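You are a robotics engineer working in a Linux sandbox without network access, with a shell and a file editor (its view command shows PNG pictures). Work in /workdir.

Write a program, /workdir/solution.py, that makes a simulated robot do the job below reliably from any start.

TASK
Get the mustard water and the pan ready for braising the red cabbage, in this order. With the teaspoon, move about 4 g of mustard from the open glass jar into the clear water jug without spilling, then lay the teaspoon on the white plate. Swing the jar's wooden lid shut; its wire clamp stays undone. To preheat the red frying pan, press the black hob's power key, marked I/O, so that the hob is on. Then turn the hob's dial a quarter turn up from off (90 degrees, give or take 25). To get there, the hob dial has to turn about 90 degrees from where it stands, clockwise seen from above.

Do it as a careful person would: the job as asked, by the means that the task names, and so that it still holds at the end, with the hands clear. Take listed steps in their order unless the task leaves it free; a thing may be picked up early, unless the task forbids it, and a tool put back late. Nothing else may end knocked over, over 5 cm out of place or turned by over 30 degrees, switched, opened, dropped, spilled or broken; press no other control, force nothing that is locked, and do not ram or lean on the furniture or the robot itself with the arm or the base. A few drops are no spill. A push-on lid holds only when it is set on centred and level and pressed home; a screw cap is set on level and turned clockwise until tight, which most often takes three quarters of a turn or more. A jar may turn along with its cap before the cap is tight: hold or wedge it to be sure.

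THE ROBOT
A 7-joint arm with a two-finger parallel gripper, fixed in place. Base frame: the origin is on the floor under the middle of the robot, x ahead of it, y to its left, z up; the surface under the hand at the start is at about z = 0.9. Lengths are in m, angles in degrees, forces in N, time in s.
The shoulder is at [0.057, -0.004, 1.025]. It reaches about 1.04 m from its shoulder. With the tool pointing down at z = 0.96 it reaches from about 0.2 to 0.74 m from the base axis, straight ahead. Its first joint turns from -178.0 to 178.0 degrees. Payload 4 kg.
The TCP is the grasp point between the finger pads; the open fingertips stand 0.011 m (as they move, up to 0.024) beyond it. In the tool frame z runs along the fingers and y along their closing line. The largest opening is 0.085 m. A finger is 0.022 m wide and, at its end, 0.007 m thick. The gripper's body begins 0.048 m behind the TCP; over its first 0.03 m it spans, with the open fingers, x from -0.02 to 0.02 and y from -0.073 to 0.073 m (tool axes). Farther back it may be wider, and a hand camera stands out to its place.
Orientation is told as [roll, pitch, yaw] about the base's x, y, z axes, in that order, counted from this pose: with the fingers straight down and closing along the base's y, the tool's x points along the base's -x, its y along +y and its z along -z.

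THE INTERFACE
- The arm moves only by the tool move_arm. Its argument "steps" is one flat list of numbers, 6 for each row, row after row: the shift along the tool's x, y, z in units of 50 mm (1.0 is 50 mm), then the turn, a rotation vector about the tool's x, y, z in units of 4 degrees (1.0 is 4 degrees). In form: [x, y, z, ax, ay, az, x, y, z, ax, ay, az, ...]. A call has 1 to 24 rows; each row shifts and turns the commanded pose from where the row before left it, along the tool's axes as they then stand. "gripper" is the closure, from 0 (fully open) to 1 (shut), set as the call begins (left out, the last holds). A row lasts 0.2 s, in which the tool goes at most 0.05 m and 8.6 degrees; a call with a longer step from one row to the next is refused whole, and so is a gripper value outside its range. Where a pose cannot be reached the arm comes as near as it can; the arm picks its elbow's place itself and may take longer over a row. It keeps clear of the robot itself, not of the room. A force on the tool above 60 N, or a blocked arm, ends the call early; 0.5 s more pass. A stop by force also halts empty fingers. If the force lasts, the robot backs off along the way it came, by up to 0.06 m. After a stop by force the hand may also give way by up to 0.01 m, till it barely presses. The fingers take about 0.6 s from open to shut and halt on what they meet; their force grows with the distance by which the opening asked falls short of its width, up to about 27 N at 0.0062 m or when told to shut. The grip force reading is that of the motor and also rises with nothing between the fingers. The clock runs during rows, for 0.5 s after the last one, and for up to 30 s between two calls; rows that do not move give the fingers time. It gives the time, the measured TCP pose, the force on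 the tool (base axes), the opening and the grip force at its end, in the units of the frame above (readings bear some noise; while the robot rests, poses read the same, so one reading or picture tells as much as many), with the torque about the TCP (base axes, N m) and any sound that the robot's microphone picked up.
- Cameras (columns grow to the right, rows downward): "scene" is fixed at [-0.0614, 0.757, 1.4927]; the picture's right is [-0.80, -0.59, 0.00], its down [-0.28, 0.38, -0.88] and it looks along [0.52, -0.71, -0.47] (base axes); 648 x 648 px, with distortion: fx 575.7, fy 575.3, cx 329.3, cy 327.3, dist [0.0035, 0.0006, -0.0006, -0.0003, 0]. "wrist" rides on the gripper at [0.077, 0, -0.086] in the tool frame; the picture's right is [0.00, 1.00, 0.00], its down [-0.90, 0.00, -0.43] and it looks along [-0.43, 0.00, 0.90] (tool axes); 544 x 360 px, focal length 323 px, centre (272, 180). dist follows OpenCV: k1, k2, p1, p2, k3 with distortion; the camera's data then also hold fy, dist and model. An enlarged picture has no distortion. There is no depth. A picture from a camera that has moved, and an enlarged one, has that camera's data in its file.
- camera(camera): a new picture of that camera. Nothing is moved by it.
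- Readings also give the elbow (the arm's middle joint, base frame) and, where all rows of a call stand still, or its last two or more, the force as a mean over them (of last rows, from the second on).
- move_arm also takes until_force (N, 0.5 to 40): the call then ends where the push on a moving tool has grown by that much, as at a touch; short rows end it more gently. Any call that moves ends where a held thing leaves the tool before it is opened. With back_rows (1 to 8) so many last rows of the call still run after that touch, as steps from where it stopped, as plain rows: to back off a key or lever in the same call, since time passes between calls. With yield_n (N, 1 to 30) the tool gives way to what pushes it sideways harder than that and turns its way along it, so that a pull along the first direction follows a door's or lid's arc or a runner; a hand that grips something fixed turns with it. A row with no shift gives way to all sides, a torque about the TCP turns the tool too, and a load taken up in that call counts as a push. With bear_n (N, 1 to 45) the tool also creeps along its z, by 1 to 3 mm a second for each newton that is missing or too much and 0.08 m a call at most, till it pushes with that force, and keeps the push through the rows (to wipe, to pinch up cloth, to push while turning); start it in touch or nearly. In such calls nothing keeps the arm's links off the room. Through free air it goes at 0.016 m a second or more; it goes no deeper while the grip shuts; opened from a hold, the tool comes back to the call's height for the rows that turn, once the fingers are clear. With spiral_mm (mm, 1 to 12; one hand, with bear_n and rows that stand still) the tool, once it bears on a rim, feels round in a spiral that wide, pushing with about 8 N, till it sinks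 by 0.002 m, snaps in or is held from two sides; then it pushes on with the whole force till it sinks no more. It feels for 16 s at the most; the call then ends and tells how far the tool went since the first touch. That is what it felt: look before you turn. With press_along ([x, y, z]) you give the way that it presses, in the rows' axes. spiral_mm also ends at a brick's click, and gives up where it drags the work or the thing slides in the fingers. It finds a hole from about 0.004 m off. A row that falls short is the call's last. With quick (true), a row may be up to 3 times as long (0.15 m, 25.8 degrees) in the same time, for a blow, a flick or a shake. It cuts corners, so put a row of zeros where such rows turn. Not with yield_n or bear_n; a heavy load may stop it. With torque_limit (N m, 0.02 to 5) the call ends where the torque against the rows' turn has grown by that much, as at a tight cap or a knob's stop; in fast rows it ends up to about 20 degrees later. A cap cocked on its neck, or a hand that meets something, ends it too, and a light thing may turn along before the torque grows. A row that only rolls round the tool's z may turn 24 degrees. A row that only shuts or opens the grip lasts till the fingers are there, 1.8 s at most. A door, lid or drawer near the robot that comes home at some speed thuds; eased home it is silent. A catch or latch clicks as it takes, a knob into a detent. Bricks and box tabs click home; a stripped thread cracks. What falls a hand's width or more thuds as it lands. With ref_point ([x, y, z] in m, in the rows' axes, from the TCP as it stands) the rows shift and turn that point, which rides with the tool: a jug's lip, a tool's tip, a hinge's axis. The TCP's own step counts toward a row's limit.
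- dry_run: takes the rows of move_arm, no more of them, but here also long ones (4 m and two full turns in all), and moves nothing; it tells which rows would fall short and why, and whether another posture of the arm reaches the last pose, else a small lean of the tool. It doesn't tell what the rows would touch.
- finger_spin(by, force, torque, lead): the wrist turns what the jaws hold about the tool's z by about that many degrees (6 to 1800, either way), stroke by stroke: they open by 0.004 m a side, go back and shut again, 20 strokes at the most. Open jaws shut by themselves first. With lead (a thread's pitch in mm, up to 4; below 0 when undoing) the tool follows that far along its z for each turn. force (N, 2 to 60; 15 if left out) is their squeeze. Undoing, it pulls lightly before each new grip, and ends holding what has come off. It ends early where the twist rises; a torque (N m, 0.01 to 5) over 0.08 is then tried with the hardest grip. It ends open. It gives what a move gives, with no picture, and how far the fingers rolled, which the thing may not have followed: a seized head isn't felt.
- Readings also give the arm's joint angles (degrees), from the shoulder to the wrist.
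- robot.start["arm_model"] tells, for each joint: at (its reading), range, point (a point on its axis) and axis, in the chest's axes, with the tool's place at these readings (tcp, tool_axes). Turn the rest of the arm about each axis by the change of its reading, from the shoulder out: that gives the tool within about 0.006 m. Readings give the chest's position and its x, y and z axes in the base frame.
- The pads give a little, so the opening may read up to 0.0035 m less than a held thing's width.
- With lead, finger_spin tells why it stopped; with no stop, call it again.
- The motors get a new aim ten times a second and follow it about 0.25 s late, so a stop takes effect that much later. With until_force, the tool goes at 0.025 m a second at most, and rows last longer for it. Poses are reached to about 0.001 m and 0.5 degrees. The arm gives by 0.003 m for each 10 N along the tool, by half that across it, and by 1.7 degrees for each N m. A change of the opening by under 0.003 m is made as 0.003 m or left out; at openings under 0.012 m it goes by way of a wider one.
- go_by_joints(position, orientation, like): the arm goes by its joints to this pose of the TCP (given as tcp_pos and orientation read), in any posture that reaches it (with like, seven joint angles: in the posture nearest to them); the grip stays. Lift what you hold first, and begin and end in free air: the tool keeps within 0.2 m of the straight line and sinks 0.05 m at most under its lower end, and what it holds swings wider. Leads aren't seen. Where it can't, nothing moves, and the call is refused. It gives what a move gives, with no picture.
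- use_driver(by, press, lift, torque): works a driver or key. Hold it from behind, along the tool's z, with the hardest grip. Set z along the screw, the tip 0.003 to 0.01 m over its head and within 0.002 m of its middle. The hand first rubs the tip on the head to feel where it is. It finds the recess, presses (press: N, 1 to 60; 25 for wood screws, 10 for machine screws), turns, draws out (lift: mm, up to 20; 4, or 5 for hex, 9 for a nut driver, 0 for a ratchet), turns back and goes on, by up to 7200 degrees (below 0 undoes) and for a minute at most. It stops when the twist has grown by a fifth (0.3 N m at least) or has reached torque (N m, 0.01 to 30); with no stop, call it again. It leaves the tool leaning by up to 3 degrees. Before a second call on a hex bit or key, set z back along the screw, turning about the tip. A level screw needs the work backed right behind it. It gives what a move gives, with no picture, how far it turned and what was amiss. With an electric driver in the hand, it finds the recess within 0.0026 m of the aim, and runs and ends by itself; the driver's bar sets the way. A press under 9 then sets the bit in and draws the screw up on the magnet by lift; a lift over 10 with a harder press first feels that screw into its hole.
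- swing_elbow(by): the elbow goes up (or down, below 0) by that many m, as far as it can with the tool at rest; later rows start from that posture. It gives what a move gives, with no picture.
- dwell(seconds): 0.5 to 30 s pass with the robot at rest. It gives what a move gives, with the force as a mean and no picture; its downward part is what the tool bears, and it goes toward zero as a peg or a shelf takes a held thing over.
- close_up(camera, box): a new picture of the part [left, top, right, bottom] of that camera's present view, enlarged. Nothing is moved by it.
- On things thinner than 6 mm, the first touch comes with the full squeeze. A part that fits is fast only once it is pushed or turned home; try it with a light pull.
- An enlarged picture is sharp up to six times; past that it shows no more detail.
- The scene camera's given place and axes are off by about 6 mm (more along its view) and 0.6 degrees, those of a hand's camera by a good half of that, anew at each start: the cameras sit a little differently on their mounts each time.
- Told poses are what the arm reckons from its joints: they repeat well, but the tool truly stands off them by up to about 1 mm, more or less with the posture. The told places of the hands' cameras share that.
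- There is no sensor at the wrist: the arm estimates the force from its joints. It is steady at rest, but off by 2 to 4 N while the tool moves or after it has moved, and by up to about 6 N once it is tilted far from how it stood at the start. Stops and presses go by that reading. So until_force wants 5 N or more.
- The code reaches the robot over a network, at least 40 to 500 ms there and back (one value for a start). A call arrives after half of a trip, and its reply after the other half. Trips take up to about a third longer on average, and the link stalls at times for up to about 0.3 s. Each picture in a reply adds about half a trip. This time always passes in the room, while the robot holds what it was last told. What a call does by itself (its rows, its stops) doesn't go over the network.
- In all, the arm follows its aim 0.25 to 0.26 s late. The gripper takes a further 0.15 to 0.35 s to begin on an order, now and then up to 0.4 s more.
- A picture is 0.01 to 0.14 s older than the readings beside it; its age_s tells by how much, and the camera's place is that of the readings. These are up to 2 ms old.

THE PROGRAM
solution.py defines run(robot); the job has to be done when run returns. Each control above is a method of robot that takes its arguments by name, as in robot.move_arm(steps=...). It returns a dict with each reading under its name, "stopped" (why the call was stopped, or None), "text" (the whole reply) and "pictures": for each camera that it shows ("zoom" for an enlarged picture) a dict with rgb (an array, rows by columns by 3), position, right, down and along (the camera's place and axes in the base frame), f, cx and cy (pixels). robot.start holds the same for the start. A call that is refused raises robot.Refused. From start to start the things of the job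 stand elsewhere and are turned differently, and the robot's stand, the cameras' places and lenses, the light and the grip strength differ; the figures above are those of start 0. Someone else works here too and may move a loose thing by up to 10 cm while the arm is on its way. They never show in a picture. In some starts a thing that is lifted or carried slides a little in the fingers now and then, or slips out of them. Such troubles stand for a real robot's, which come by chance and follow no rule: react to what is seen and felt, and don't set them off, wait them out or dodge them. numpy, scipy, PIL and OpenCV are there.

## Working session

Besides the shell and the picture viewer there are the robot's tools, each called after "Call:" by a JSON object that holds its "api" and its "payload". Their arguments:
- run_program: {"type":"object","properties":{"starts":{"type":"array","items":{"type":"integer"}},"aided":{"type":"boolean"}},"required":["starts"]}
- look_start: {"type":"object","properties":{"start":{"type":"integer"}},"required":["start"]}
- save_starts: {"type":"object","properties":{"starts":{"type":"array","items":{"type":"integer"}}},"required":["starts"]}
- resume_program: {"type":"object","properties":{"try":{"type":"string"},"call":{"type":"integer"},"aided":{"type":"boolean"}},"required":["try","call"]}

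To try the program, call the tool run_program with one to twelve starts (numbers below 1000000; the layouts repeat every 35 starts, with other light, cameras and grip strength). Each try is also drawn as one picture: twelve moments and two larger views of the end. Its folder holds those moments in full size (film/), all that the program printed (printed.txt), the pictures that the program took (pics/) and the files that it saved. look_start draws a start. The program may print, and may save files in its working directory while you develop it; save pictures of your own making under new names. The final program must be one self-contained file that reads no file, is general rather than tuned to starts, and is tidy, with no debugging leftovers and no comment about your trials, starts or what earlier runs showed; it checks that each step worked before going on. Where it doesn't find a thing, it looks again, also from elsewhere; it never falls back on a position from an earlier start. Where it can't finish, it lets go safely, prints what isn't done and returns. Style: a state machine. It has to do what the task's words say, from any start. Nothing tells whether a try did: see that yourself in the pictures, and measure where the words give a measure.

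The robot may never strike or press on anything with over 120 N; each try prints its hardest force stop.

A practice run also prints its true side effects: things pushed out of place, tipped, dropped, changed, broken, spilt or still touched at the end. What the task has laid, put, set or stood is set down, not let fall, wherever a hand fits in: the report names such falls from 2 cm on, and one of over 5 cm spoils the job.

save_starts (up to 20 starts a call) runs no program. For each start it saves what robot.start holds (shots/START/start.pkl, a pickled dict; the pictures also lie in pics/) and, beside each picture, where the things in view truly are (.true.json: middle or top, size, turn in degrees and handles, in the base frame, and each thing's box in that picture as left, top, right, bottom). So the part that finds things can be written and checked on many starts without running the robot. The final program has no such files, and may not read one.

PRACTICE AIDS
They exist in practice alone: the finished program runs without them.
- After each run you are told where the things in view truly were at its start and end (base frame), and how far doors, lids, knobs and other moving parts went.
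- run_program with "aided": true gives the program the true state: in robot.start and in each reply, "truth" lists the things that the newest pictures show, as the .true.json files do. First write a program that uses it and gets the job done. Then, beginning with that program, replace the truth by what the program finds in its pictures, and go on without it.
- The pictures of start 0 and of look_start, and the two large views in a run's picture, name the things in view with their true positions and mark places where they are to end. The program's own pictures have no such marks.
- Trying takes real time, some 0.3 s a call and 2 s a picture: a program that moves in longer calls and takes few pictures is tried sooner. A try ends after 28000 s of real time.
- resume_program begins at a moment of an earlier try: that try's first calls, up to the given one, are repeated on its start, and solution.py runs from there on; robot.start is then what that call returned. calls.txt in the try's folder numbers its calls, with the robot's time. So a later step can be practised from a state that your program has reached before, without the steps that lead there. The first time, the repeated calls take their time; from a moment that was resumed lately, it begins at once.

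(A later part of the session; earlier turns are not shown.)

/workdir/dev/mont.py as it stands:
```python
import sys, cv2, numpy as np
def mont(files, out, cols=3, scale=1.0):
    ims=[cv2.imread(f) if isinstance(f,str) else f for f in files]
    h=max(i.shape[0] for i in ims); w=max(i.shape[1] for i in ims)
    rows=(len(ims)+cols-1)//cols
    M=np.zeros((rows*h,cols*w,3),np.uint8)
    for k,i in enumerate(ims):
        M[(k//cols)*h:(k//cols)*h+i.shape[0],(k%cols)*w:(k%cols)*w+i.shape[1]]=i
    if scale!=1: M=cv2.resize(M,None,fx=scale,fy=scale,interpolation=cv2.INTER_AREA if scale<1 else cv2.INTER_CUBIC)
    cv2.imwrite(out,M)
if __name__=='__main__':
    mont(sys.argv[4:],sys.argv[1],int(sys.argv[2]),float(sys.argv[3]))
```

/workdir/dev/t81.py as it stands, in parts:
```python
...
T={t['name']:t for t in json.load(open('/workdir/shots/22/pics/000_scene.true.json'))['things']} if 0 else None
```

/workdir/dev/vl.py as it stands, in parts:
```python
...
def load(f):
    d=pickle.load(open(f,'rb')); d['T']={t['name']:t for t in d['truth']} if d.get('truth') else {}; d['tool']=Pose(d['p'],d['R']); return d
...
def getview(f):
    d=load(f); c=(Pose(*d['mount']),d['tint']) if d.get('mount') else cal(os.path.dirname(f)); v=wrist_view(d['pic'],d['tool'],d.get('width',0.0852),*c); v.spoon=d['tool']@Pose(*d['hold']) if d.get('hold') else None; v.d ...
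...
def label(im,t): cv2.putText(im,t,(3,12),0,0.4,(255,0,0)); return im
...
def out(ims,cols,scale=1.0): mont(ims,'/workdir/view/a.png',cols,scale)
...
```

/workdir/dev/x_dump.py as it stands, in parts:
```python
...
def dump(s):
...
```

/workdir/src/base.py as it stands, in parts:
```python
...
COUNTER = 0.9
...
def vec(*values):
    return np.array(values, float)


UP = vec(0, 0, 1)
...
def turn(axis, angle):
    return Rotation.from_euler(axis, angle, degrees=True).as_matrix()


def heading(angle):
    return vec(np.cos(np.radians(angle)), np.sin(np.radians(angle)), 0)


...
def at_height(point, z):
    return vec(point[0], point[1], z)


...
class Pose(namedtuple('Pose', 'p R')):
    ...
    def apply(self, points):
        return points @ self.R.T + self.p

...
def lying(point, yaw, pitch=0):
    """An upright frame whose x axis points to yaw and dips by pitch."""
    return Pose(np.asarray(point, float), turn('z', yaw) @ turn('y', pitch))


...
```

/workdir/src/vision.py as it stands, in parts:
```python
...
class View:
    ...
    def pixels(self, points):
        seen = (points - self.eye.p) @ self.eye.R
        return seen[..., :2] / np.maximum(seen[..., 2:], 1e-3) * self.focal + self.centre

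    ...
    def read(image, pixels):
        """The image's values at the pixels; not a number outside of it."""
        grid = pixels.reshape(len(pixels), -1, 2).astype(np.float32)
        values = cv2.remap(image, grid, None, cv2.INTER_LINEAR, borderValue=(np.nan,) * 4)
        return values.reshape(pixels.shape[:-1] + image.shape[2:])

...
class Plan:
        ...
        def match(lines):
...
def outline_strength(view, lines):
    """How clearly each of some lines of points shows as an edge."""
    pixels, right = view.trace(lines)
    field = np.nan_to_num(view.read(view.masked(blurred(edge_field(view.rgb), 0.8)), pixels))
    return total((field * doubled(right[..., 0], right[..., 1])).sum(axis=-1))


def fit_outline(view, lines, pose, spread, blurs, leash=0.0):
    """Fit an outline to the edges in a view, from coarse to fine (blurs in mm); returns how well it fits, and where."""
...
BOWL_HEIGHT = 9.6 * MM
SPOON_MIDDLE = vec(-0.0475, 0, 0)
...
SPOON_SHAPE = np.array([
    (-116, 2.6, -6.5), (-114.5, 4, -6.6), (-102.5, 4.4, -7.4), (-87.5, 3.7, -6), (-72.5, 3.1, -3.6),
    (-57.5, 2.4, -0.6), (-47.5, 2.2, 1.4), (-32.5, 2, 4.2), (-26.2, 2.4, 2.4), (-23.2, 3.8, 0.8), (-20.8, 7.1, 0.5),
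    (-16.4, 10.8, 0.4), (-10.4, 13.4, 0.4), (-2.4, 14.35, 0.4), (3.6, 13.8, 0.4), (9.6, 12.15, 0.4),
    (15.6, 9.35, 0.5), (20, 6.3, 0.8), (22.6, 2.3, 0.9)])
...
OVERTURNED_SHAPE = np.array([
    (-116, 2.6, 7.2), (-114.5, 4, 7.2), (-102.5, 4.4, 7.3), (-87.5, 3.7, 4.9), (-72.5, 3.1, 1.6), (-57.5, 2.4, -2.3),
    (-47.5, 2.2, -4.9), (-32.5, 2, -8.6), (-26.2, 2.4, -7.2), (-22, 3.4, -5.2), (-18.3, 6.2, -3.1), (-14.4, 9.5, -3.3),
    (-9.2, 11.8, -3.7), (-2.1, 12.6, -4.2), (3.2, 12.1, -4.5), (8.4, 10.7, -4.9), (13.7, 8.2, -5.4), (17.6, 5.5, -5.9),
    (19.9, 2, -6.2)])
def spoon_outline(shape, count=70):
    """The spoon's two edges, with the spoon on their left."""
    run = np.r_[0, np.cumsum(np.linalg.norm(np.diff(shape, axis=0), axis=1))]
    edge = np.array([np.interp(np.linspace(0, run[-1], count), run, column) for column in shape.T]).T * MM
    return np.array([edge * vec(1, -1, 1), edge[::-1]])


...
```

View /workdir/runs/044_start712/film.png

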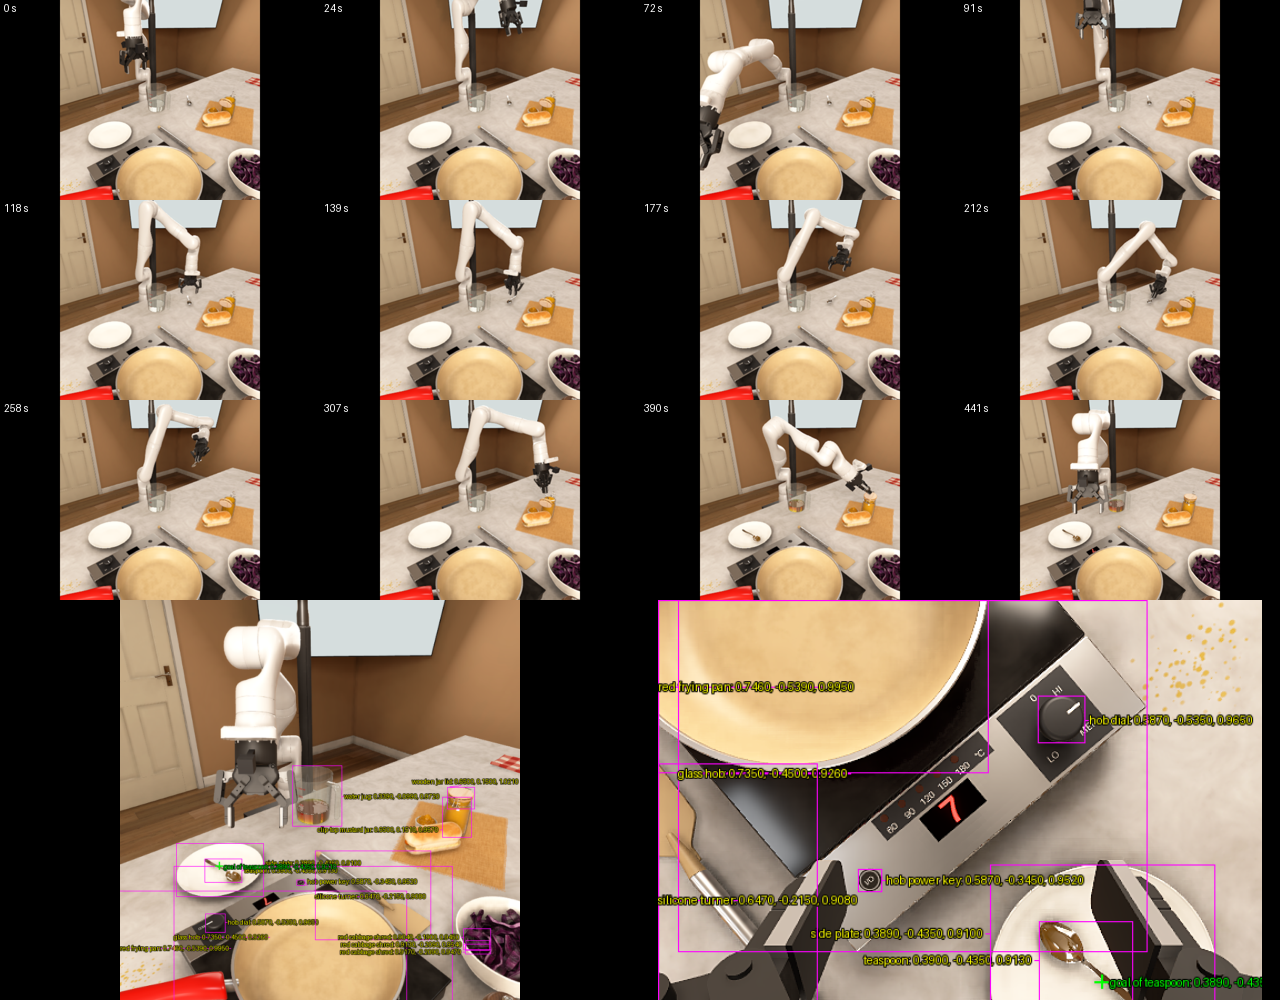

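```bash
cd /workdir && grep -n -B14 -A3 "mustard_in_bowl" runs/044_start712/log.txt | cut -c1-190 | head -80; cat dev/vl.py | head -40; cat dev/pl.py | head -30
```

```text
157-  fit_jar 0.36 [0.6502 0.1505 1.013 ] -75.0 err [ 0.2 -0.5] 0.5  (0.0s)
158-STATE scoop t 262.1
159-    move t 265.0 [0.5964, 0.1568, 1.106] q [18, 19, -5, 76, 14, 65, -33] w 0.0071 F [-0.9, 0.0, 1.5]  
160-  pic 35_scoop 0.08
161-  fit_held_spoon 0.64 [0.6501 0.1507 1.0474] -5.9 err [ 0.8 -0.2 -1.1] 0.1 hold [27.1 -0.4 74.9] pitch 37.6 corner -63.1 (0.5s)
162-  pic 36_scoop 0.16
163-  fit_jar 0.67 [0.6505 0.1505 1.013 ] -75.0 err [ 0.5 -0.5] 0.5  (0.0s)
164-    move t 267.2 [0.5975, 0.1561, 1.107] q [18, 19, -5, 75, 14, 65, -31] w 0.0071 F [-0.5, 0.1, 1.6]  
165-    move t 270.4 [0.6071, 0.1551, 1.0543] q [16, 25, -5, 75, 12, 64, -30] w 0.0071 F [-2.0, -0.7, 0.5]  
166-    dwel t 273.6 [0.607, 0.1552, 1.0546] q [16, 25, -5, 75, 12, 64, -30] w 0.0071 F [-1.8, -0.7, 0.3]  
167-    move t 277.9 [0.5727, 0.1588, 1.0587] q [45, 12, 9, 123, 98, 35, -126] w 0.0071 F [-2.9, -0.5, 0.2]  
168-    dwel t 279.7 [0.5729, 0.1586, 1.059] q [45, 12, 9, 123, 98, 35, -126] w 0.0071 F [-3.0, -0.2, 0.3]  
169-  pic 37_scoop 0.08
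170-  fit_held_spoon 0.64 [0.6512 0.1501 1.0447] -5.9 err [0.9 0.  2.4] 0.1 hold [26.6 -0.3 75.5] pitch 0.2 corner -63.4 (0.6s)
171:  mustard_in_bowl 3.3928510652976938
172-STATE scoop t 279.7
173-    move t 283.3 [0.5969, 0.1569, 1.1078] q [13, 20, -13, 75, 18, 66, -35] w 0.0071 F [-1.7, -0.6, 0.5]  
174-  pic 38_scoop 0.08
175-  fit_held_spoon 0.51 [0.6501 0.1509 1.048 ] -5.7 err [ 1.3  1.  -1.8] 0.3 hold [26.5 -0.4 75.8] pitch 37.5 corner -63.6 (0.6s)
176-  pic 39_scoop 0.16
177-  fit_jar 0.66 [0.6505 0.1509 1.013 ] -75.0 err [ 0.5 -0.1] 0.5  (0.0s)
178-    move t 285.7 [0.5973, 0.1569, 1.1083] q [13, 20, -13, 74, 18, 68, -34] w 0.0071 F [-1.4, 0.0, 0.8]  
179-    move t 288.9 [0.6084, 0.1556, 1.0554] q [12, 26, -13, 74, 16, 66, -32] w 0.0071 F [-1.1, -0.3, 0.2]  
180-    dwel t 292.1 [0.6083, 0.1556, 1.0556] q [12, 26, -13, 74, 16, 66, -32] w 0.0071 F [-1.0, -0.4, 0.5]  
181-    move t 296.3 [0.5713, 0.1594, 1.0591] q [39, 12, 1, 122, 97, 38, -123] w 0.0069 F [-1.4, -0.2, -0.2]  
182-    dwel t 298.0 [0.5714, 0.1592, 1.0592] q [39, 12, 1, 122, 97, 38, -123] w 0.0069 F [-1.5, -0.2, 0.1]  
183-  pic 40_scoop 0.08
184-  fit_held_spoon 0.59 [0.6472 0.1504 1.0413] -6.1 err [ 1.   1.2 -0.8] 0.9 hold [22.6 -0.  75.1] pitch 2.7 corner -60.8 (0.6s)
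185:  mustard_in_bowl 0.0
186-STATE scoop t 298.0
187-    move t 301.7 [0.5989, 0.1568, 1.1069] q [9, 19, -19, 78, 22, 63, -38] w 0.0069 F [-2.3, 0.0, 1.1]  
188-  pic 41_scoop 0.08
189-  fit_held_spoon 0.54 [0.6509 0.1515 1.0487] -5.6 err [ 1.1  0.6 -1.1] 0.4 hold [22.8  0.1 74.8] pitch 37.3 corner -60.7 (0.6s)
190-  pic 42_scoop 0.16
191-  fit_jar 0.60 [0.6503 0.1509 1.013 ] -75.0 err [ 0.3 -0.1] 0.5  (0.0s)
192-    move t 304.1 [0.5989, 0.1555, 1.1071] q [8, 19, -19, 77, 20, 64, -38] w 0.0069 F [-1.7, 0.5, 1.3]  
193-    move t 307.2 [0.6087, 0.155, 1.0536] q [8, 24, -19, 78, 19, 62, -37] w 0.0069 F [-0.4, -0.4, 1.3]  
194-    dwel t 310.4 [0.6088, 0.155, 1.0538] q [8, 24, -19, 78, 19, 62, -37] w 0.0069 F [-0.3, -0.3, 1.2]  
195-    move t 314.5 [0.5745, 0.1586, 1.0595] q [33, 12, -4, 124, 104, 39, -131] w 0.0069 F [-2.9, 0.2, 0.1]  
196-    dwel t 316.2 [0.5741, 0.1582, 1.0597] q [33, 12, -4, 124, 104, 39, -131] w 0.0069 F [-2.7, -0.2, 0.2]  
197-  pic 43_scoop 0.08
198-  fit_held_spoon 0.67 [0.6514 0.1506 1.0434] -5.5 err [ 2.   0.6 -0.7] 0.5 hold [22.2  0.1 76.2] pitch 0.8 corner -61.6 (0.6s)
199:  mustard_in_bowl 3.732242459723954
200-STATE carry t 316.2
201-    move t 322.8 [0.3899, -0.0041, 1.101] q [42, 13, -5, 113, 52, 93, -136] w 0.0069 F [2.0, 2.1, -1.7]  
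202-    move t 325.0 [0.3288, -0.025, 1.1019] q [41, 16, -1, 110, 41, 103, -144] w 0.0069 F [1.9, 1.0, -1.9]  
203-  pic 44_carry 0.08
204-  fit_held_spoon 0.68 [ 0.3271 -0.1032  1.0867] -91.3 err [-0.  -0.6  0.5] -0.3 hold [22.2  0.1 76.5] pitch -0.2 corner -61.9 (0.6s)
205-  pic 45_carry 
206-  fit_jug 0.68 [ 0.3243 -0.1016  1.045 ] 0.0 err [-0.1 -0.3] 0.0  (0.1s)
207-STATE pour t 325.0
208-    move t 330.2 [0.325, -0.0965, 1.1151] q [9, -2, 40, 96, -9, 90, -60] w 0.0069 F [-0.2, -1.7, 0.6]  
209-    dwel t 333.9 [0.3252, -0.0961, 1.1149] q [10, -2, 40, 96, -9, 90, -60] w 0.0069 F [-0.2, -1.7, 0.7]  
210-  pic 46_pour 0.08
211-  fit_held_spoon 0.64 [ 0.3252 -0.1014  1.0356] -90.9 err [ 0.6 -0.3 -2. ] 1.1 hold [22.2  0.1 76.3] pitch 74.7 corner -61.8 (0.5s)
212:  mustard_in_bowl 0.0
213-    move t 337.5 [0.3254, -0.0522, 1.1722] q [24, -5, 9, 92, 22, 98, -104] w 0.0069 F [0.5, 0.6, -2.0]  
214-STATE lay_spoon t 337.5
215-    move t 338.8 [0.3249, -0.0525, 1.2395] q [23, -4, 8, 79, 23, 109, -99] w 0.0069 F [0.6, 0.1, -0.4]  
import glob, pickle, time, sys, os
sys.path.insert(0,'/workdir/dev')
from mont import mont
exec(open('/workdir/src/base.py').read()+open('/workdir/src/vision.py').read(), globals())
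np.set_printoptions(precision=2, suppress=True, linewidth=200)
def load(f):
    d=pickle.load(open(f,'rb')); d['T']={t['name']:t for t in d['truth']} if d.get('truth') else {}; d['tool']=Pose(d['p'],d['R']); return d
RUNS=sorted(glob.glob('/workdir/runs/009*')+glob.glob('/workdir/runs/01*'))
def files(run,name): return sorted(glob.glob('%s/[0-9][0-9]_%s.pkl'%(run,name)))
CAL={}
def cal(run):
    if run not in CAL:
        fs=files(run,'look') or files(run,'look_around')[:6] or sorted(glob.glob(run+'/look?.pkl'))
        P=[load(f)['pic']['rgb'] for f in fs]; CAL[run]=calibrate(P), counter_tint(P)
    return CAL[run]
def getview(f):
    d=load(f); c=(Pose(*d['mount']),d['tint']) if d.get('mount') else cal(os.path.dirname(f)); v=wrist_view(d['pic'],d['tool'],d.get('width',0.0852),*c); v.spoon=d['tool']@Pose(*d['hold']) if d.get('hold') else None; v.d=d; v.T=d['T']; v.name=f[14:-4]; return v
RUNS8=sorted(glob.glob('/workdir/runs/008*'))
def show(img,lo=0,hi=1.4):
    img=np.nan_to_num(img,nan=lo); im=np.clip((img-lo)/(hi-lo)*255,0,255).astype(np.uint8)
    return np.ascontiguousarray(im[:,:,::-1]) if im.ndim==3 else cv2.cvtColor(im,8)
def dots(im,uv,c=(0,0,255),r=0):
    for u in np.reshape(uv,(-1,2)):
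        if np.isfinite(u).all(): cv2.circle(im,(int(round(u[0])),int(round(u[1]))),r,c,-1)
    return im
def label(im,t): cv2.putText(im,t,(3,12),0,0.4,(255,0,0)); return im
def rect(v,img,c,half,res):
    g=np.arange(-half,half,res); P=np.stack(np.broadcast_arrays(c[0]-g[:,None],c[1]-g[None,:],c[2]),-1)
    return v.read(img,v.pixels(P))
def out(ims,cols,scale=1.0): mont(ims,'/workdir/view/a.png',cols,scale)
def looks(r): return [getview(f) for f in files(r,'look') or files(r,'look_around')[:6] or sorted(glob.glob(r+'/look?.pkl'))]
def tjug(T): t=T['water jug']; return vec(*t['centre'])-0.0148*heading(t['yaw'])
def tspoon(T,sign=1): t=T['teaspoon']; return lying(vec(*t['centre']), t['yaw'], sign*t['tilt']) @ Pose(vec(0.0475, 0, 0.0026), np.eye(3))
LAST={}
_peak=Plan.peak
def peak(self,scores,yaw=0):
    r=_peak(self,scores,yaw); far=np.hypot(*(self.points[...,:2]-r[1].p[:2]).transpose(2,0,1))>0.05
    LAST.setdefault('all',[]).append((r[0],r[1])); LAST['all'].append(_peak(self,np.where(far,scores,-9))); return r
Plan.peak=peak
def second(p,far=0.05):
from vl import *
import json
def picview(f,tint=None,width=0.085):
    """View from an unaided run's pics folder (camera pose as told)."""
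    j=json.load(open(f[:-4]+'.json')); rgb=cv2.imread(f)[:,:,::-1].copy()
    if tint is None: tint=counter_tint([cv2.imread(g)[:,:,::-1] for g in sorted(glob.glob(os.path.dirname(f)+'/*_wrist.png'))[1:7]])
    eye=Pose(vec(*j['position']),np.array([j['right'],j['down'],j['along']]).T); U,_,W=np.linalg.svd(eye.R); eye=Pose(eye.p,U@W)
    pic=dict(rgb=rgb,f=j['f'],cx=j['cx'],cy=j['cy']); tool=eye@MOUNT.inverse()
    v=wrist_view(pic,tool,width,MOUNT,tint); v.raw=rgb; v.name=f[14:]; return v
```

```bash
cd /workdir && grep -v "^    move\|^    go_b\|^    dwel\|REFUSED" runs/044_start735/log.txt | cut -c1-150 | sed -n 18,190p
```

```text
  pic 09_look_around 0.16
  fit_jar 0.86 [0.6502 0.3508 1.013 ] 0.0 err [ 0.2 -0.2] 75.5  (0.1s)
  find_open_lid 0.71 [0.6502 0.3508 1.013 ] -75.5 err [ 0.2 -0.2] 0.0  (0.1s)
STATE take_spoon t 52.0
  pic 10_take_spoon 
  spot_spoon 0.54 [0.2499 0.249  0.9096] -102.0 err [-1.1  1.6] -1.0  (2.2s)
  pic 11_take_spoon 0.18
  rest level 0.45 along 0.14 tilt 0
  fit_spoon 0.45 [0.2509 0.2474 0.9096] -100.7 err [-0.1  0.1] 0.3  (0.9s)
STATE turn_spoon t 56.5
  pic 12_turn_spoon 0.18
  rest level 0.55 along -0.19 tilt 0
STATE take_spoon t 101.0
  pic 13_take_spoon 
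  spot_spoon 0.48 [0.3227 0.3137 0.9096] -54.0 err [2.1 2. ] 2.0  (2.5s)
  pic 14_take_spoon 0.18
  rest level 0.45 along 0.14 tilt 0
  fit_spoon 0.45 [0.3204 0.3123 0.9096] -56.4 err [-0.2  0.7] -0.4  (0.8s)
  pic 15_take_spoon 0.18
  rest level 0.52 along 0.57 tilt 0
  pic 16_take_spoon 0.08
  fit_held_spoon 0.72 [0.3202 0.3119 0.9491] -57.1 err [ 0.3 -0.3  0.3] -0.1 hold [26.8  0.8 75.1] pitch 0.8 corner -63.1 (0.6s)
STATE reach_jar t 133.1
TROUBLE reach_jar Trouble('the arm did not get there: stopped in row 8: the held thing left the tool; the commanded pose is now the measured one')
STATE recover t 136.5
STATE take_spoon t 141.7
  pic 17_take_spoon 
  spot_spoon 0.58 [0.3581 0.3899 0.9096] -72.0 err [ 25.8 -82.8] 179.0  (2.1s)
  pic 18_take_spoon 
  spot_spoon 0.60 [0.3585 0.3901 0.9096] -72.0 err [ 26.1 -82.6] 179.0  (2.0s)
  pic 19_take_spoon 0.18
  rest rolled 0.41 along 0.14 tilt 155
  fit_spoon 0.41 [0.3548 0.3836 0.9096] -74.1 err [ 22.4 -89.1] 176.9  (0.8s)
STATE turn_spoon t 151.3
  pic 20_turn_spoon 0.18
  rest level 0.00 along -0.19 tilt 155
TROUBLE turn_spoon Trouble('the teaspoon is not where it was')
STATE recover t 168.8
STATE take_spoon t 175.8
  pic 21_take_spoon 
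  spot_spoon 0.59 [0.3593 0.3893 0.9096] -72.0 err [ 26.9 -83.4] 179.0  (2.0s)
  pic 22_take_spoon 0.18
  rest rolled 0.45 along 0.13 tilt 155
  fit_spoon 0.45 [0.364  0.3898 0.9096] -71.6 err [ 31.7 -82.8] 179.4  (0.8s)
STATE turn_spoon t 181.2
  pic 23_turn_spoon 0.18
  rest rolled 0.00 along -0.19 tilt 155
TROUBLE turn_spoon Trouble('the teaspoon is not where it was')
STATE recover t 194.1
STATE take_spoon t 200.9
  pic 24_take_spoon 
  spot_spoon 0.59 [0.359  0.3899 0.9096] -72.0 err [ 26.7 -82.8] 179.0  (2.1s)
  pic 25_take_spoon 0.18
  rest rolled 0.00 along 0.13 tilt 155
  fit_spoon 0.00 [0.3636 0.3898 0.9096] -71.8 err [ 31.2 -82.8] 179.2  (0.9s)
  pic 26_take_spoon 
  pic 27_take_spoon 
  pic 28_take_spoon 
  pic 29_take_spoon 
  pic 30_take_spoon 
  pic 31_take_spoon 
  spot_spoon 0.58 [0.36   0.39   0.9096] -72.0 err [ 27.7 -82.7] 179.0  (7.7s)
  pic 32_take_spoon 
  spot_spoon 0.57 [0.3528 0.3927 0.9096] -78.0 err [ 20.5 -80. ] 173.0  (2.1s)
  pic 33_take_spoon 0.18
  rest rolled 0.00 along 0.13 tilt 155
  fit_spoon 0.00 [0.3637 0.3897 0.9096] -71.8 err [ 31.3 -83. ] 179.2  (0.7s)
  spot_spoon 0.37 [ 0.795  -0.5525  0.9096] -108.0 err [  462.7 -1025.2] 143.0  (7.3s)
  pic 34_take_spoon 
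  spot_spoon 0.32 [ 0.9447 -0.3998  0.9096] -6.0 err [ 612.3 -872.5] -115.0  (2.0s)
  pic 35_take_spoon 
  spot_spoon 0.37 [ 0.9524 -0.4049  0.9096] 0.0 err [ 620.1 -877.5] -109.0  (1.8s)
  pic 36_take_spoon 0.18
  rest rolled 0.00 along 0.39 tilt 155
  fit_spoon 0.00 [ 0.9306 -0.4009  0.9096] 1.5 err [ 598.3 -873.6] -107.5  (0.8s)
  spot_spoon 0.34 [ 0.2375 -0.2225  0.9096] 132.0 err [ -94.8 -695.2] 23.0  (7.1s)
  pic 37_take_spoon 
  spot_spoon 0.21 [ 0.2393 -0.2203  0.9096] 126.0 err [ -93.1 -693. ] 17.0  (1.9s)
  spot_spoon 0.30 [ 0.755  -0.615   0.9096] -54.0 err [  422.7 -1087.7] -163.0  (7.3s)
  pic 38_take_spoon 
  spot_spoon 0.26 [ 0.9021 -0.5341  0.9096] -18.0 err [  569.7 -1006.7] -127.0  (2.2s)
  pic 39_take_spoon 
  pic 40_take_spoon 
  pic 41_take_spoon 
  pic 42_take_spoon 
  pic 43_take_spoon 
  pic 44_take_spoon 
  pic 45_take_spoon 
  pic 46_take_spoon 
  spot_spoon 0.58 [0.36   0.39   0.9096] -72.0 err [ 27.7 -82.7] 179.0  (8.3s)
  pic 47_take_spoon 
  spot_spoon 0.59 [0.3528 0.3902 0.9096] -78.0 err [ 20.5 -82.5] 173.0  (1.9s)
  pic 48_take_spoon 0.18
  rest rolled 0.00 along 0.13 tilt 155
  fit_spoon 0.00 [0.3635 0.3897 0.9096] -71.8 err [ 31.1 -82.9] 179.2  (0.7s)
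  spot_spoon 0.33 [0.3425 0.45   0.9096] -72.0 err [ 10.2 -22.7] 179.0  (7.4s)
  pic 49_take_spoon 
  spot_spoon 0.54 [0.3578 0.3902 0.9096] -72.0 err [ 25.5 -82.5] 179.0  (1.8s)
  pic 50_take_spoon 
  spot_spoon 0.58 [0.3581 0.3904 0.9096] -72.0 err [ 25.8 -82.3] 179.0  (2.2s)
  pic 51_take_spoon 0.18
  rest rolled 0.00 along 0.14 tilt 155
  fit_spoon 0.00 [0.3635 0.3897 0.9096] -71.9 err [ 31.1 -83. ] 179.1  (0.8s)
  spot_spoon 0.32 [ 0.3625 -0.0875  0.9096] 144.0 err [  30.2 -560.2] 35.0  (8.2s)
  pic 52_take_spoon 
  spot_spoon 0.28 [ 0.5459 -0.0079  0.9096] 12.0 err [ 213.6 -480.6] -97.0  (2.0s)
  spot_spoon 0.32 [ 0.24   -0.22    0.9096] 126.0 err [ -92.3 -692.7] 17.0  (8.5s)
  pic 53_take_spoon 
  spot_spoon 0.23 [ 0.2454 -0.2359  0.9096] 138.0 err [ -86.9 -708.6] 29.0  (2.1s)
TROUBLE take_spoon Trouble('the teaspoon is nowhere to be seen')
STATE recover t 382.8
STATE take_spoon t 389.0
  pic 54_take_spoon 
  spot_spoon 0.59 [0.359  0.3899 0.9096] -72.0 err [ 26.7 -82.8] 179.0  (2.0s)
  pic 55_take_spoon 0.18
  rest rolled 0.00 along 0.13 tilt 155
  fit_spoon 0.00 [0.3637 0.3895 0.9096] -72.0 err [ 31.3 -83.2] 179.0  (0.8s)
  pic 56_take_spoon 
  pic 57_take_spoon 
  pic 58_take_spoon 
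  pic 59_take_spoon 
  pic 60_take_spoon 
  pic 61_take_spoon 
  spot_spoon 0.59 [0.36   0.39   0.9096] -72.0 err [ 27.7 -82.7] 179.0  (8.0s)
  pic 62_take_spoon 
  spot_spoon 0.57 [0.3528 0.3902 0.9096] -78.0 err [ 20.5 -82.5] 173.0  (2.1s)
  pic 63_take_spoon 0.18
  rest rolled 0.00 along 0.13 tilt 155
  fit_spoon 0.00 [0.3637 0.3895 0.9096] -71.8 err [ 31.4 -83.2] 179.2  (0.8s)
  spot_spoon 0.36 [ 0.795  -0.5525  0.9096] -108.0 err [  462.7 -1025.2] 143.0  (7.8s)
  pic 64_take_spoon 
  spot_spoon 0.30 [ 0.9422 -0.3948  0.9096] 0.0 err [ 609.8 -867.5] -109.0  (2.2s)
  pic 65_take_spoon 
  spot_spoon 0.37 [ 0.9522 -0.4048  0.9096] 0.0 err [ 619.8 -877.5] -109.0  (2.0s)
  pic 66_take_spoon 0.18
  rest rolled 0.00 along 0.39 tilt 155
  fit_spoon 0.00 [ 0.9301 -0.4005  0.9096] 1.8 err [ 597.7 -873.1] -107.2  (0.8s)
  spot_spoon 0.33 [ 0.24   -0.2275  0.9096] 132.0 err [ -92.3 -700.2] 23.0  (8.3s)
  pic 67_take_spoon 
  spot_spoon 0.23 [ 0.2393 -0.2228  0.9096] 126.0 err [ -93.1 -695.5] 17.0  (2.1s)
  spot_spoon 0.30 [0.335  0.46   0.9096] -78.0 err [  2.7 -12.7] 173.0  (8.2s)
  pic 68_take_spoon 
  spot_spoon 0.55 [0.3576 0.389  0.9096] -72.0 err [ 25.3 -83.7] 179.0  (2.0s)
  pic 69_take_spoon 
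  spot_spoon 0.58 [0.3529 0.3916 0.9096] -78.0 err [ 20.6 -81. ] 173.0  (2.0s)
  pic 70_take_spoon 0.18
  rest rolled 0.46 along 0.13 tilt 155
  fit_spoon 0.46 [0.3637 0.3899 0.9096] -71.7 err [ 31.4 -82.8] 179.3  (0.8s)
STATE turn_spoon t 494.9
  pic 71_turn_spoon 0.18
  rest rolled 0.00 along -0.19 tilt 155
TROUBLE turn_spoon Trouble('the fingers missed the teaspoon')
STATE recover t 516.0
STATE take_spoon t 523.0
  pic 72_take_spoon 
  spot_spoon 0.52 [0.3863 0.4    0.9096] -60.0 err [ 42.7 -82.1] -177.0  (1.9s)
  pic 73_take_spoon 0.18
  rest rolled 0.43 along 0.14 tilt 176
  fit_spoon 0.43 [0.3809 0.3976 0.9096] -66.9 err [ 37.4 -84.5] 176.1  (0.8s)
STATE turn_spoon t 528.4
  pic 74_turn_spoon 0.18
  rest overturned 0.43 along -0.20 tilt 176
STATE take_spoon t 565.0
  pic 75_take_spoon 
  spot_spoon 0.55 [0.4059 0.4274 0.9096] -36.0 err [ 76.1 -54.4] -180.0  (1.9s)
  pic 76_take_spoon 0.18
  rest rolled 0.45 along 0.13 tilt 176
  fit_spoon 0.45 [0.4028 0.4224 0.9096] -38.9 err [ 73.  -59.3] 177.1  (0.7s)
  pic 77_take_spoon 0.18
  rest overturned 0.42 along 0.57 tilt 176
STATE flip_spoon t 577.9
TROUBLE flip_spoon Trouble('the arm did not get there: stopped in row 8: the held thing left the tool; the commanded pose is now the measured one')
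STATE recover t 596.2
```

```bash
cd /workdir && cat > dev/t100.py <<'E'
from vl import *
ims=[]
for f in ['044_start712/37_scoop','044_start712/40_scoop','044_start712/43_scoop','044_start735/19_take_spoon','044_start735/20_turn_spoon','044_start735/25_take_spoon','044_start735/71_turn_spoon','044_start735/73_take_spoon','044_start735/74_turn_spoon']:
    d=load('/workdir/runs/'+f+'.pkl'); im=np.ascontiguousarray(d['pic']['rgb'][:,:,::-1]); print(im.shape); ims.append(label(im,f))
out(ims,3,0.8)
E
cd dev && python t100.py
```

```text
(360, 544, 3)
(360, 544, 3)
(360, 544, 3)
(360, 544, 3)
(360, 544, 3)
(360, 544, 3)
(360, 544, 3)
(360, 544, 3)
(360, 544, 3)
```

View /workdir/view/a.png

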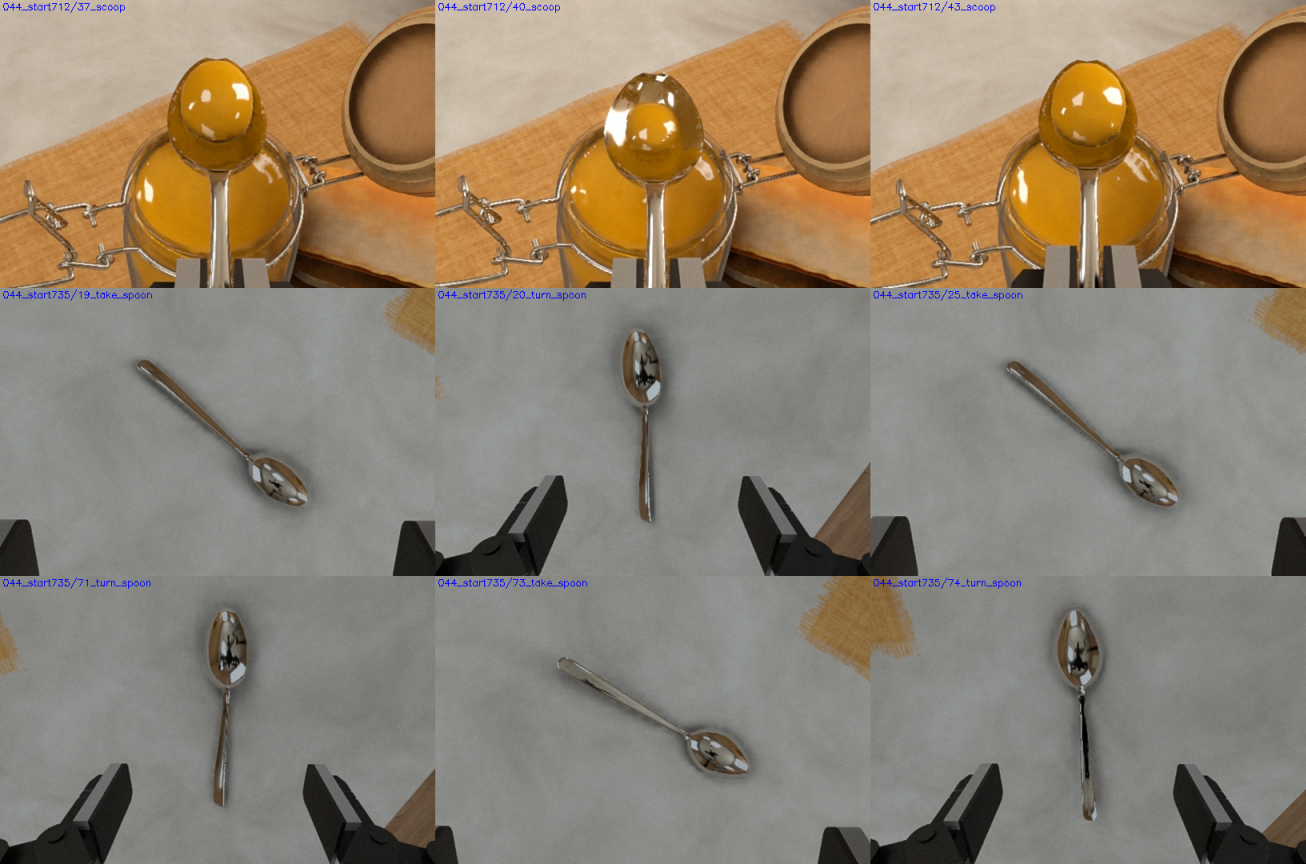

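```bash
cd /workdir && cat > dev/t101.py <<'E'
from vl import *
import re, collections
# list close-ups of the lying spoon with the true tilt
rows=[]
for log in sorted(glob.glob('/workdir/runs/0[34]*/log.txt')+glob.glob('/workdir/runs/02*/log.txt')):
    L=open(log).read().split('\n')
    for i,l in enumerate(L):
        m=re.match(r'  pic (\d+_\w+) 0.18',l)
        if m and i+1<len(L):
            r=re.match(r'  rest (\w+) (\S+) along (\S+) tilt (\S+)',L[i+1])
            if r and r.group(4)!='None': rows.append((os.path.dirname(log)+'/'+m.group(1)+'.pkl',r.group(1),float(r.group(2)),float(r.group(3)),float(r.group(4))))
pickle.dump(rows,open('rests.pkl','wb'))
print(len(rows))
c=collections.Counter((int(r[4]),r[1],'side' if r[3]>0.4 else 'top',r[2]>0.26) for r in rows)
for k in sorted(c): print(k,c[k])
print(load(rows[-1][0])['T']['teaspoon'])
E
cd dev && python t101.py; nproc
```

```text
402
(0, 'level', 'side', True) 66
(0, 'level', 'top', False) 3
(0, 'level', 'top', True) 187
(0, 'overturned', 'side', False) 1
(0, 'overturned', 'side', True) 6
(0, 'overturned', 'top', False) 11
(0, 'overturned', 'top', True) 4
(0, 'rolled', 'top', False) 10
(0, 'rolled', 'top', True) 8
(1, 'rolled', 'top', False) 1
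(2, 'level', 'top', True) 1
(4, 'rolled', 'side', False) 1
(5, 'level', 'side', True) 13
(5, 'level', 'top', True) 44
(13, 'rolled', 'top', True) 3
(18, 'rolled', 'side', False) 1
(18, 'rolled', 'side', True) 3
(18, 'rolled', 'top', False) 2
(18, 'rolled', 'top', True) 13
(155, 'level', 'top', False) 1
(155, 'rolled', 'top', False) 10
(155, 'rolled', 'top', True) 3
(176, 'overturned', 'side', True) 3
(176, 'overturned', 'top', True) 2
(176, 'rolled', 'top', True) 3
(177, 'overturned', 'top', True) 2
{'name': 'teaspoon', 'centre': [0.47, -0.205, 0.913], 'size': [0.14, 0.029, 0.014], 'yaw': 60.0, 'tilt': 0, 'foot_top_z': [0.906, 0.92], 'handles': [[0.46, -0.222, 0.913]]}
2
```

```bash
cd /workdir && cat > dev/t102.py <<'E'
from vl import *
import collections
rows=pickle.load(open('rests.pkl','rb'))
rng=np.random.default_rng(1)
sel=[r for r in rows if r[4]>=10 or r[1]!='level']+[r for r in rows if r[4]<10 and r[1]=='level'][::6]
level, over = spoon_outline(SPOON_SHAPE), spoon_outline(OVERTURNED_SHAPE)
def rolled(lines,roll,z): keel=z*UP; return (lines-keel)@turn('x',roll)+keel
rests=[('level',level),('over',over),('r+',rolled(level,18,-0.0085)),('r-',rolled(level,-18,-0.0085)),('o+',rolled(over,25,-0.004)),('o-',rolled(over,-25,-0.004))]
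res=[]
for f,rest,sc,along,tilt in sel:
    v=getview(f); t=v.T['teaspoon']
    if 'teaspoon' not in v.d['fresh']: continue
    yaw=t['yaw']+(180 if tilt>90 else 0)
    g=lying(at_height(vec(*t['centre'])+0.0475*heading(yaw),t['centre'][2]+0.0026 if t['centre'][2]>0.911 and tilt<10 else COUNTER+BOWL_HEIGHT),yaw)
    px=v.pixels(g.apply(SPOON_MIDDLE))
    if not (100<px[0]<444 and 60<px[1]<300): continue
    g=lying(g.p+np.r_[rng.normal(0,0.0015,2),0],yaw+rng.normal(0,1))
    o=[]
    for n,lines in rests:
        s,p=fit_outline(v,lines,g,(3,3,0,0,0,2.5),(2,0.8,0.3))
        q=np.r_[lines[0,-26:],lines[1,:26]].reshape(4,-1,3)
        o.append((s,n,outline_strength(v,p.apply(q)).min()))
    b=max(o)
    print(f[14:-4].ljust(30),int(tilt),'%.2f'%along,b[1].ljust(5),'q %.2f'%b[2],' '.join('%.2f'%x[0] for x in o),flush=True)
E
cd dev && time python t102.py | sort -k2,2n -k3,3n > t102.out; cat t102.out
```

```text
027_start8/12_turn_spoon       0 -0.20 level q 0.47 0.59 0.35 0.44 0.40 0.35 0.43
043_start712/26_turn_spoon     0 -0.18 level q 0.58 0.62 0.38 0.44 0.40 0.39 0.40
027_start12/12_turn_spoon      0 -0.17 level q 0.48 0.60 0.42 0.42 0.34 0.39 0.22
028_start44/13_turn_spoon      0 -0.15 level q 0.00 0.33 0.17 0.20 0.32 0.15 0.18
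041_start97/14_take_spoon      0 0.12 level q 0.47 0.44 0.34 0.34 0.25 0.32 0.36
025_start14/14_take_spoon      0 0.13 level q 0.44 0.41 0.24 0.31 0.29 0.24 0.38
027_start10/11_take_spoon      0 0.13 level q 0.45 0.45 0.31 0.29 0.28 0.22 0.27
030_start110/11_take_spoon     0 0.13 level q 0.38 0.45 0.38 0.35 0.35 0.33 0.32
043_start717/14_take_spoon     0 0.13 level q 0.33 0.42 0.35 0.36 0.33 0.34 0.36
027_start15/14_take_spoon      0 0.14 level q 0.40 0.40 0.35 0.39 0.29 0.31 0.31
027_start19/38_check_plate     0 0.14 level q 0.41 0.58 0.41 0.53 0.39 0.34 0.53
027_start7/11_take_spoon       0 0.14 level q 0.31 0.49 0.40 0.39 0.32 0.37 0.40
027_start9/14_take_spoon       0 0.14 level q 0.23 0.43 0.37 0.38 0.34 0.37 0.25
028_start37/19_take_spoon      0 0.14 level q 0.31 0.44 0.37 0.38 0.35 0.34 0.35
035_start357/30_check_plate    0 0.14 level q 0.39 0.66 0.55 0.60 0.42 0.45 0.58
040_start22/34_check_plate     0 0.14 level q 0.31 0.61 0.49 0.57 0.41 0.33 0.55
044_start740/34_check_plate    0 0.14 level q 0.28 0.62 0.55 0.51 0.47 0.49 0.50
027_start17/30_check_plate     0 0.15 level q 0.32 0.58 0.46 0.54 0.34 0.25 0.53
027_start19/11_take_spoon      0 0.15 level q 0.37 0.47 0.24 0.37 0.34 0.30 0.42
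028_start44/19_take_spoon      0 0.15 level q 0.29 0.44 0.40 0.39 0.34 0.37 0.33
030_start150/11_take_spoon     0 0.15 level q 0.43 0.48 0.31 0.29 0.33 0.26 0.23
035_start116/11_take_spoon     0 0.15 level q 0.38 0.44 0.30 0.34 0.29 0.32 0.33
035_start436/30_check_plate    0 0.15 r+    q 0.19 0.59 0.48 0.60 0.44 0.40 0.55
040_start27/21_take_spoon      0 0.15 level q 0.40 0.44 0.38 0.36 0.32 0.36 0.37
044_start736/14_take_spoon     0 0.15 level q 0.27 0.39 0.32 0.35 0.30 0.29 0.34
044_start743/30_check_plate    0 0.15 level q 0.37 0.67 0.49 0.56 0.44 0.26 0.56
044_start746/11_take_spoon     0 0.15 level q 0.35 0.48 0.45 0.38 0.35 0.38 0.41
044_start712/21_take_spoon     0 0.16 level q 0.32 0.44 0.35 0.40 0.29 0.36 0.34
043_start709/11_take_spoon     0 0.18 level q 0.26 0.43 0.38 0.35 0.34 0.35 0.42
043_start720/12_turn_spoon     0 0.28 level q 0.00 0.40 0.37 0.39 0.38 0.36 0.38
043_start720/15_turn_spoon     0 0.28 r+    q 0.00 0.38 0.34 0.39 0.35 0.35 0.36
035_start351/15_take_spoon     0 0.56 level q 0.43 0.52 0.43 0.31 0.30 0.39 0.42
027_start16/15_take_spoon      0 0.57 level q 0.45 0.55 0.38 0.37 0.31 0.37 0.45
027_start8/23_take_spoon       0 0.57 level q 0.43 0.53 0.44 0.32 0.38 0.39 0.43
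030_start105/19_take_spoon     0 0.57 level q 0.36 0.45 0.36 0.32 0.31 0.38 0.35
041_start26/23_take_spoon      0 0.57 level q 0.42 0.45 0.34 0.32 0.34 0.35 0.36
044_start735/15_take_spoon     0 0.57 level q 0.47 0.52 0.41 0.37 0.30 0.39 0.44
044_start738/15_take_spoon     0 0.57 level q 0.41 0.54 0.40 0.31 0.31 0.37 0.44
029_start47/15_take_spoon      0 0.58 level q 0.41 0.53 0.37 0.36 0.39 0.42 0.42
035_start465/15_take_spoon     0 0.58 level q 0.31 0.50 0.31 0.33 0.32 0.44 0.24
036_start465/15_take_spoon     0 0.58 level q 0.31 0.50 0.32 0.29 0.33 0.45 0.25
043_start721/12_take_spoon     0 0.58 level q 0.45 0.50 0.39 0.36 0.36 0.43 0.43
044_start742/15_take_spoon     0 0.58 level q 0.45 0.53 0.36 0.30 0.38 0.47 0.24
030_start118/12_take_spoon     0 0.61 level q 0.37 0.53 0.40 0.30 0.40 0.41 0.25
044_start748/15_take_spoon     0 0.62 level q 0.43 0.54 0.40 0.31 0.39 0.43 0.41
035_start436/12_turn_spoon     0 0.68 level q 0.19 0.45 0.31 0.42 0.31 0.36 0.36
030_start150/12_turn_spoon     1 -0.17 level q 0.17 0.47 0.27 0.37 0.34 0.35 0.29
044_start741/15_turn_spoon     4 0.67 level q 0.00 0.34 0.24 0.32 0.29 0.20 0.34
044_start712/30_take_spoon     5 0.10 level q 0.43 0.43 0.28 0.33 0.29 0.34 0.31
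030_start106/30_check_plate    5 0.13 level q 0.25 0.51 0.47 0.47 0.38 0.42 0.41
030_start119/30_check_plate    5 0.14 level q 0.22 0.56 0.48 0.48 0.34 0.42 0.43
041_start27/30_check_plate     5 0.14 level q 0.24 0.52 0.45 0.45 0.38 0.40 0.44
030_start111/18_take_spoon     5 0.15 level q 0.39 0.43 0.32 0.34 0.35 0.39 0.35
036_start351/25_take_spoon     5 0.15 level q 0.72 0.56 0.39 0.40 0.48 0.40 0.37
043_start723/30_check_plate    5 0.15 level q 0.34 0.58 0.42 0.45 0.41 0.30 0.51
044_start739/22_take_spoon     5 0.15 level q 0.36 0.45 0.38 0.30 0.37 0.38 0.34
044_start741/24_take_spoon     5 0.15 level q 0.40 0.50 0.38 0.39 0.40 0.26 0.42
044_start741/22_turn_spoon     13 -0.18 r+    q 0.56 0.47 0.42 0.59 0.45 0.28 0.42
044_start741/21_take_spoon     13 0.13 r+    q 0.48 0.48 0.52 0.61 0.46 0.37 0.48
040_start27/14_take_spoon      13 0.15 r+    q 0.44 0.47 0.48 0.61 0.38 0.39 0.32
044_start740/12_turn_spoon     18 -0.19 r-    q 0.56 0.40 0.21 0.32 0.53 0.21 0.19
044_start740/16_turn_spoon     18 -0.19 r-    q 0.33 0.41 0.35 0.36 0.52 0.37 0.23
040_start27/19_turn_spoon      18 -0.18 r-    q 0.19 0.45 0.38 0.39 0.55 0.38 0.32
027_start19/20_turn_spoon      18 -0.17 r-    q 0.47 0.40 0.33 0.38 0.46 0.31 0.25
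027_start10/16_turn_spoon      18 -0.16 r-    q 0.57 0.43 0.36 0.40 0.50 0.30 0.26
044_start739/20_turn_spoon     18 -0.15 r-    q 0.47 0.47 0.40 0.44 0.53 0.33 0.30
030_start111/15_take_spoon     18 0.13 r-    q 0.33 0.43 0.43 0.38 0.50 0.43 0.30
040_start27/18_take_spoon      18 0.13 r-    q 0.24 0.39 0.31 0.33 0.45 0.41 0.29
025_start14/11_take_spoon      18 0.14 r-    q 0.52 0.44 0.36 0.37 0.50 0.29 0.33
026_start19/11_take_spoon      18 0.14 r-    q 0.45 0.43 0.37 0.34 0.52 0.29 0.32
027_start10/15_take_spoon      18 0.14 r-    q 0.56 0.44 0.33 0.38 0.48 0.28 0.36
027_start19/19_take_spoon      18 0.14 r-    q 0.60 0.41 0.28 0.30 0.46 0.31 0.32
044_start739/19_take_spoon     18 0.14 r-    q 0.33 0.44 0.47 0.36 0.56 0.44 0.33
044_start740/15_take_spoon     18 0.15 r-    q 0.29 0.38 0.34 0.28 0.42 0.39 0.27
026_start19/12_take_spoon      18 0.56 r-    q 0.58 0.38 0.42 0.35 0.50 0.40 0.37
025_start14/12_take_spoon      18 0.59 r-    q 0.36 0.35 0.38 0.31 0.51 0.38 0.33
030_start111/16_turn_spoon     18 0.68 r-    q 0.31 0.37 0.39 0.38 0.50 0.44 0.34
044_start735/20_turn_spoon     155 -0.19 o+    q 0.01 0.26 0.26 0.21 0.24 0.30 0.29
044_start735/23_turn_spoon     155 -0.19 o+    q 0.00 0.22 0.24 0.24 0.24 0.27 0.26
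044_start735/71_turn_spoon     155 -0.19 o+    q 0.02 0.22 0.24 0.23 0.20 0.27 0.26
044_start735/22_take_spoon     155 0.13 o+    q 0.05 0.23 0.23 0.22 0.26 0.29 0.24
044_start735/25_take_spoon     155 0.13 o+    q 0.05 0.23 0.25 0.24 0.26 0.28 0.25
044_start735/33_take_spoon     155 0.13 over  q -0.00 0.22 0.28 0.22 0.27 0.28 0.24
044_start735/48_take_spoon     155 0.13 o+    q 0.05 0.23 0.24 0.22 0.21 0.27 0.24
044_start735/55_take_spoon     155 0.13 o+    q 0.09 0.23 0.24 0.24 0.26 0.27 0.25
044_start735/63_take_spoon     155 0.13 o+    q 0.08 0.23 0.24 0.24 0.26 0.27 0.25
044_start735/70_take_spoon     155 0.13 r-    q -0.00 0.24 0.25 0.23 0.28 0.28 0.27
044_start735/19_take_spoon     155 0.14 o+    q 0.07 0.24 0.25 0.23 0.27 0.29 0.25
044_start735/51_take_spoon     155 0.14 o+    q 0.06 0.21 0.22 0.22 0.26 0.26 0.23
044_start735/74_turn_spoon     176 -0.20 o+    q -0.09 0.24 0.26 0.28 0.30 0.31 0.23
044_start735/76_take_spoon     176 0.13 over  q 0.07 0.22 0.25 0.23 0.22 0.23 0.22
044_start735/80_take_spoon     176 0.13 over  q 0.07 0.21 0.22 0.19 0.21 0.21 0.20
041_start26/19_take_spoon      176 0.14 o+    q 0.07 0.20 0.20 0.22 0.20 0.23 0.21
044_start735/73_take_spoon     176 0.14 over  q 0.10 0.25 0.28 0.27 0.25 0.27 0.20
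041_start26/20_take_spoon      176 0.57 level q 0.00 0.20 0.20 0.20 0.18 0.20 0.19
044_start735/77_take_spoon     176 0.57 r-    q 0.00 0.25 0.22 0.21 0.25 0.22 0.19
044_start735/81_take_spoon     176 0.57 r+    q -0.00 0.26 0.24 0.27 0.25 0.22 0.25
041_start26/17_turn_spoon      177 -0.19 o-    q 0.06 0.29 0.32 0.31 0.31 0.35 0.40
041_start26/16_take_spoon      177 0.13 o+    q -0.00 0.22 0.25 0.21 0.27 0.33 0.30
real	2m19.655s
user	2m15.196s
sys	0m2.621s
```

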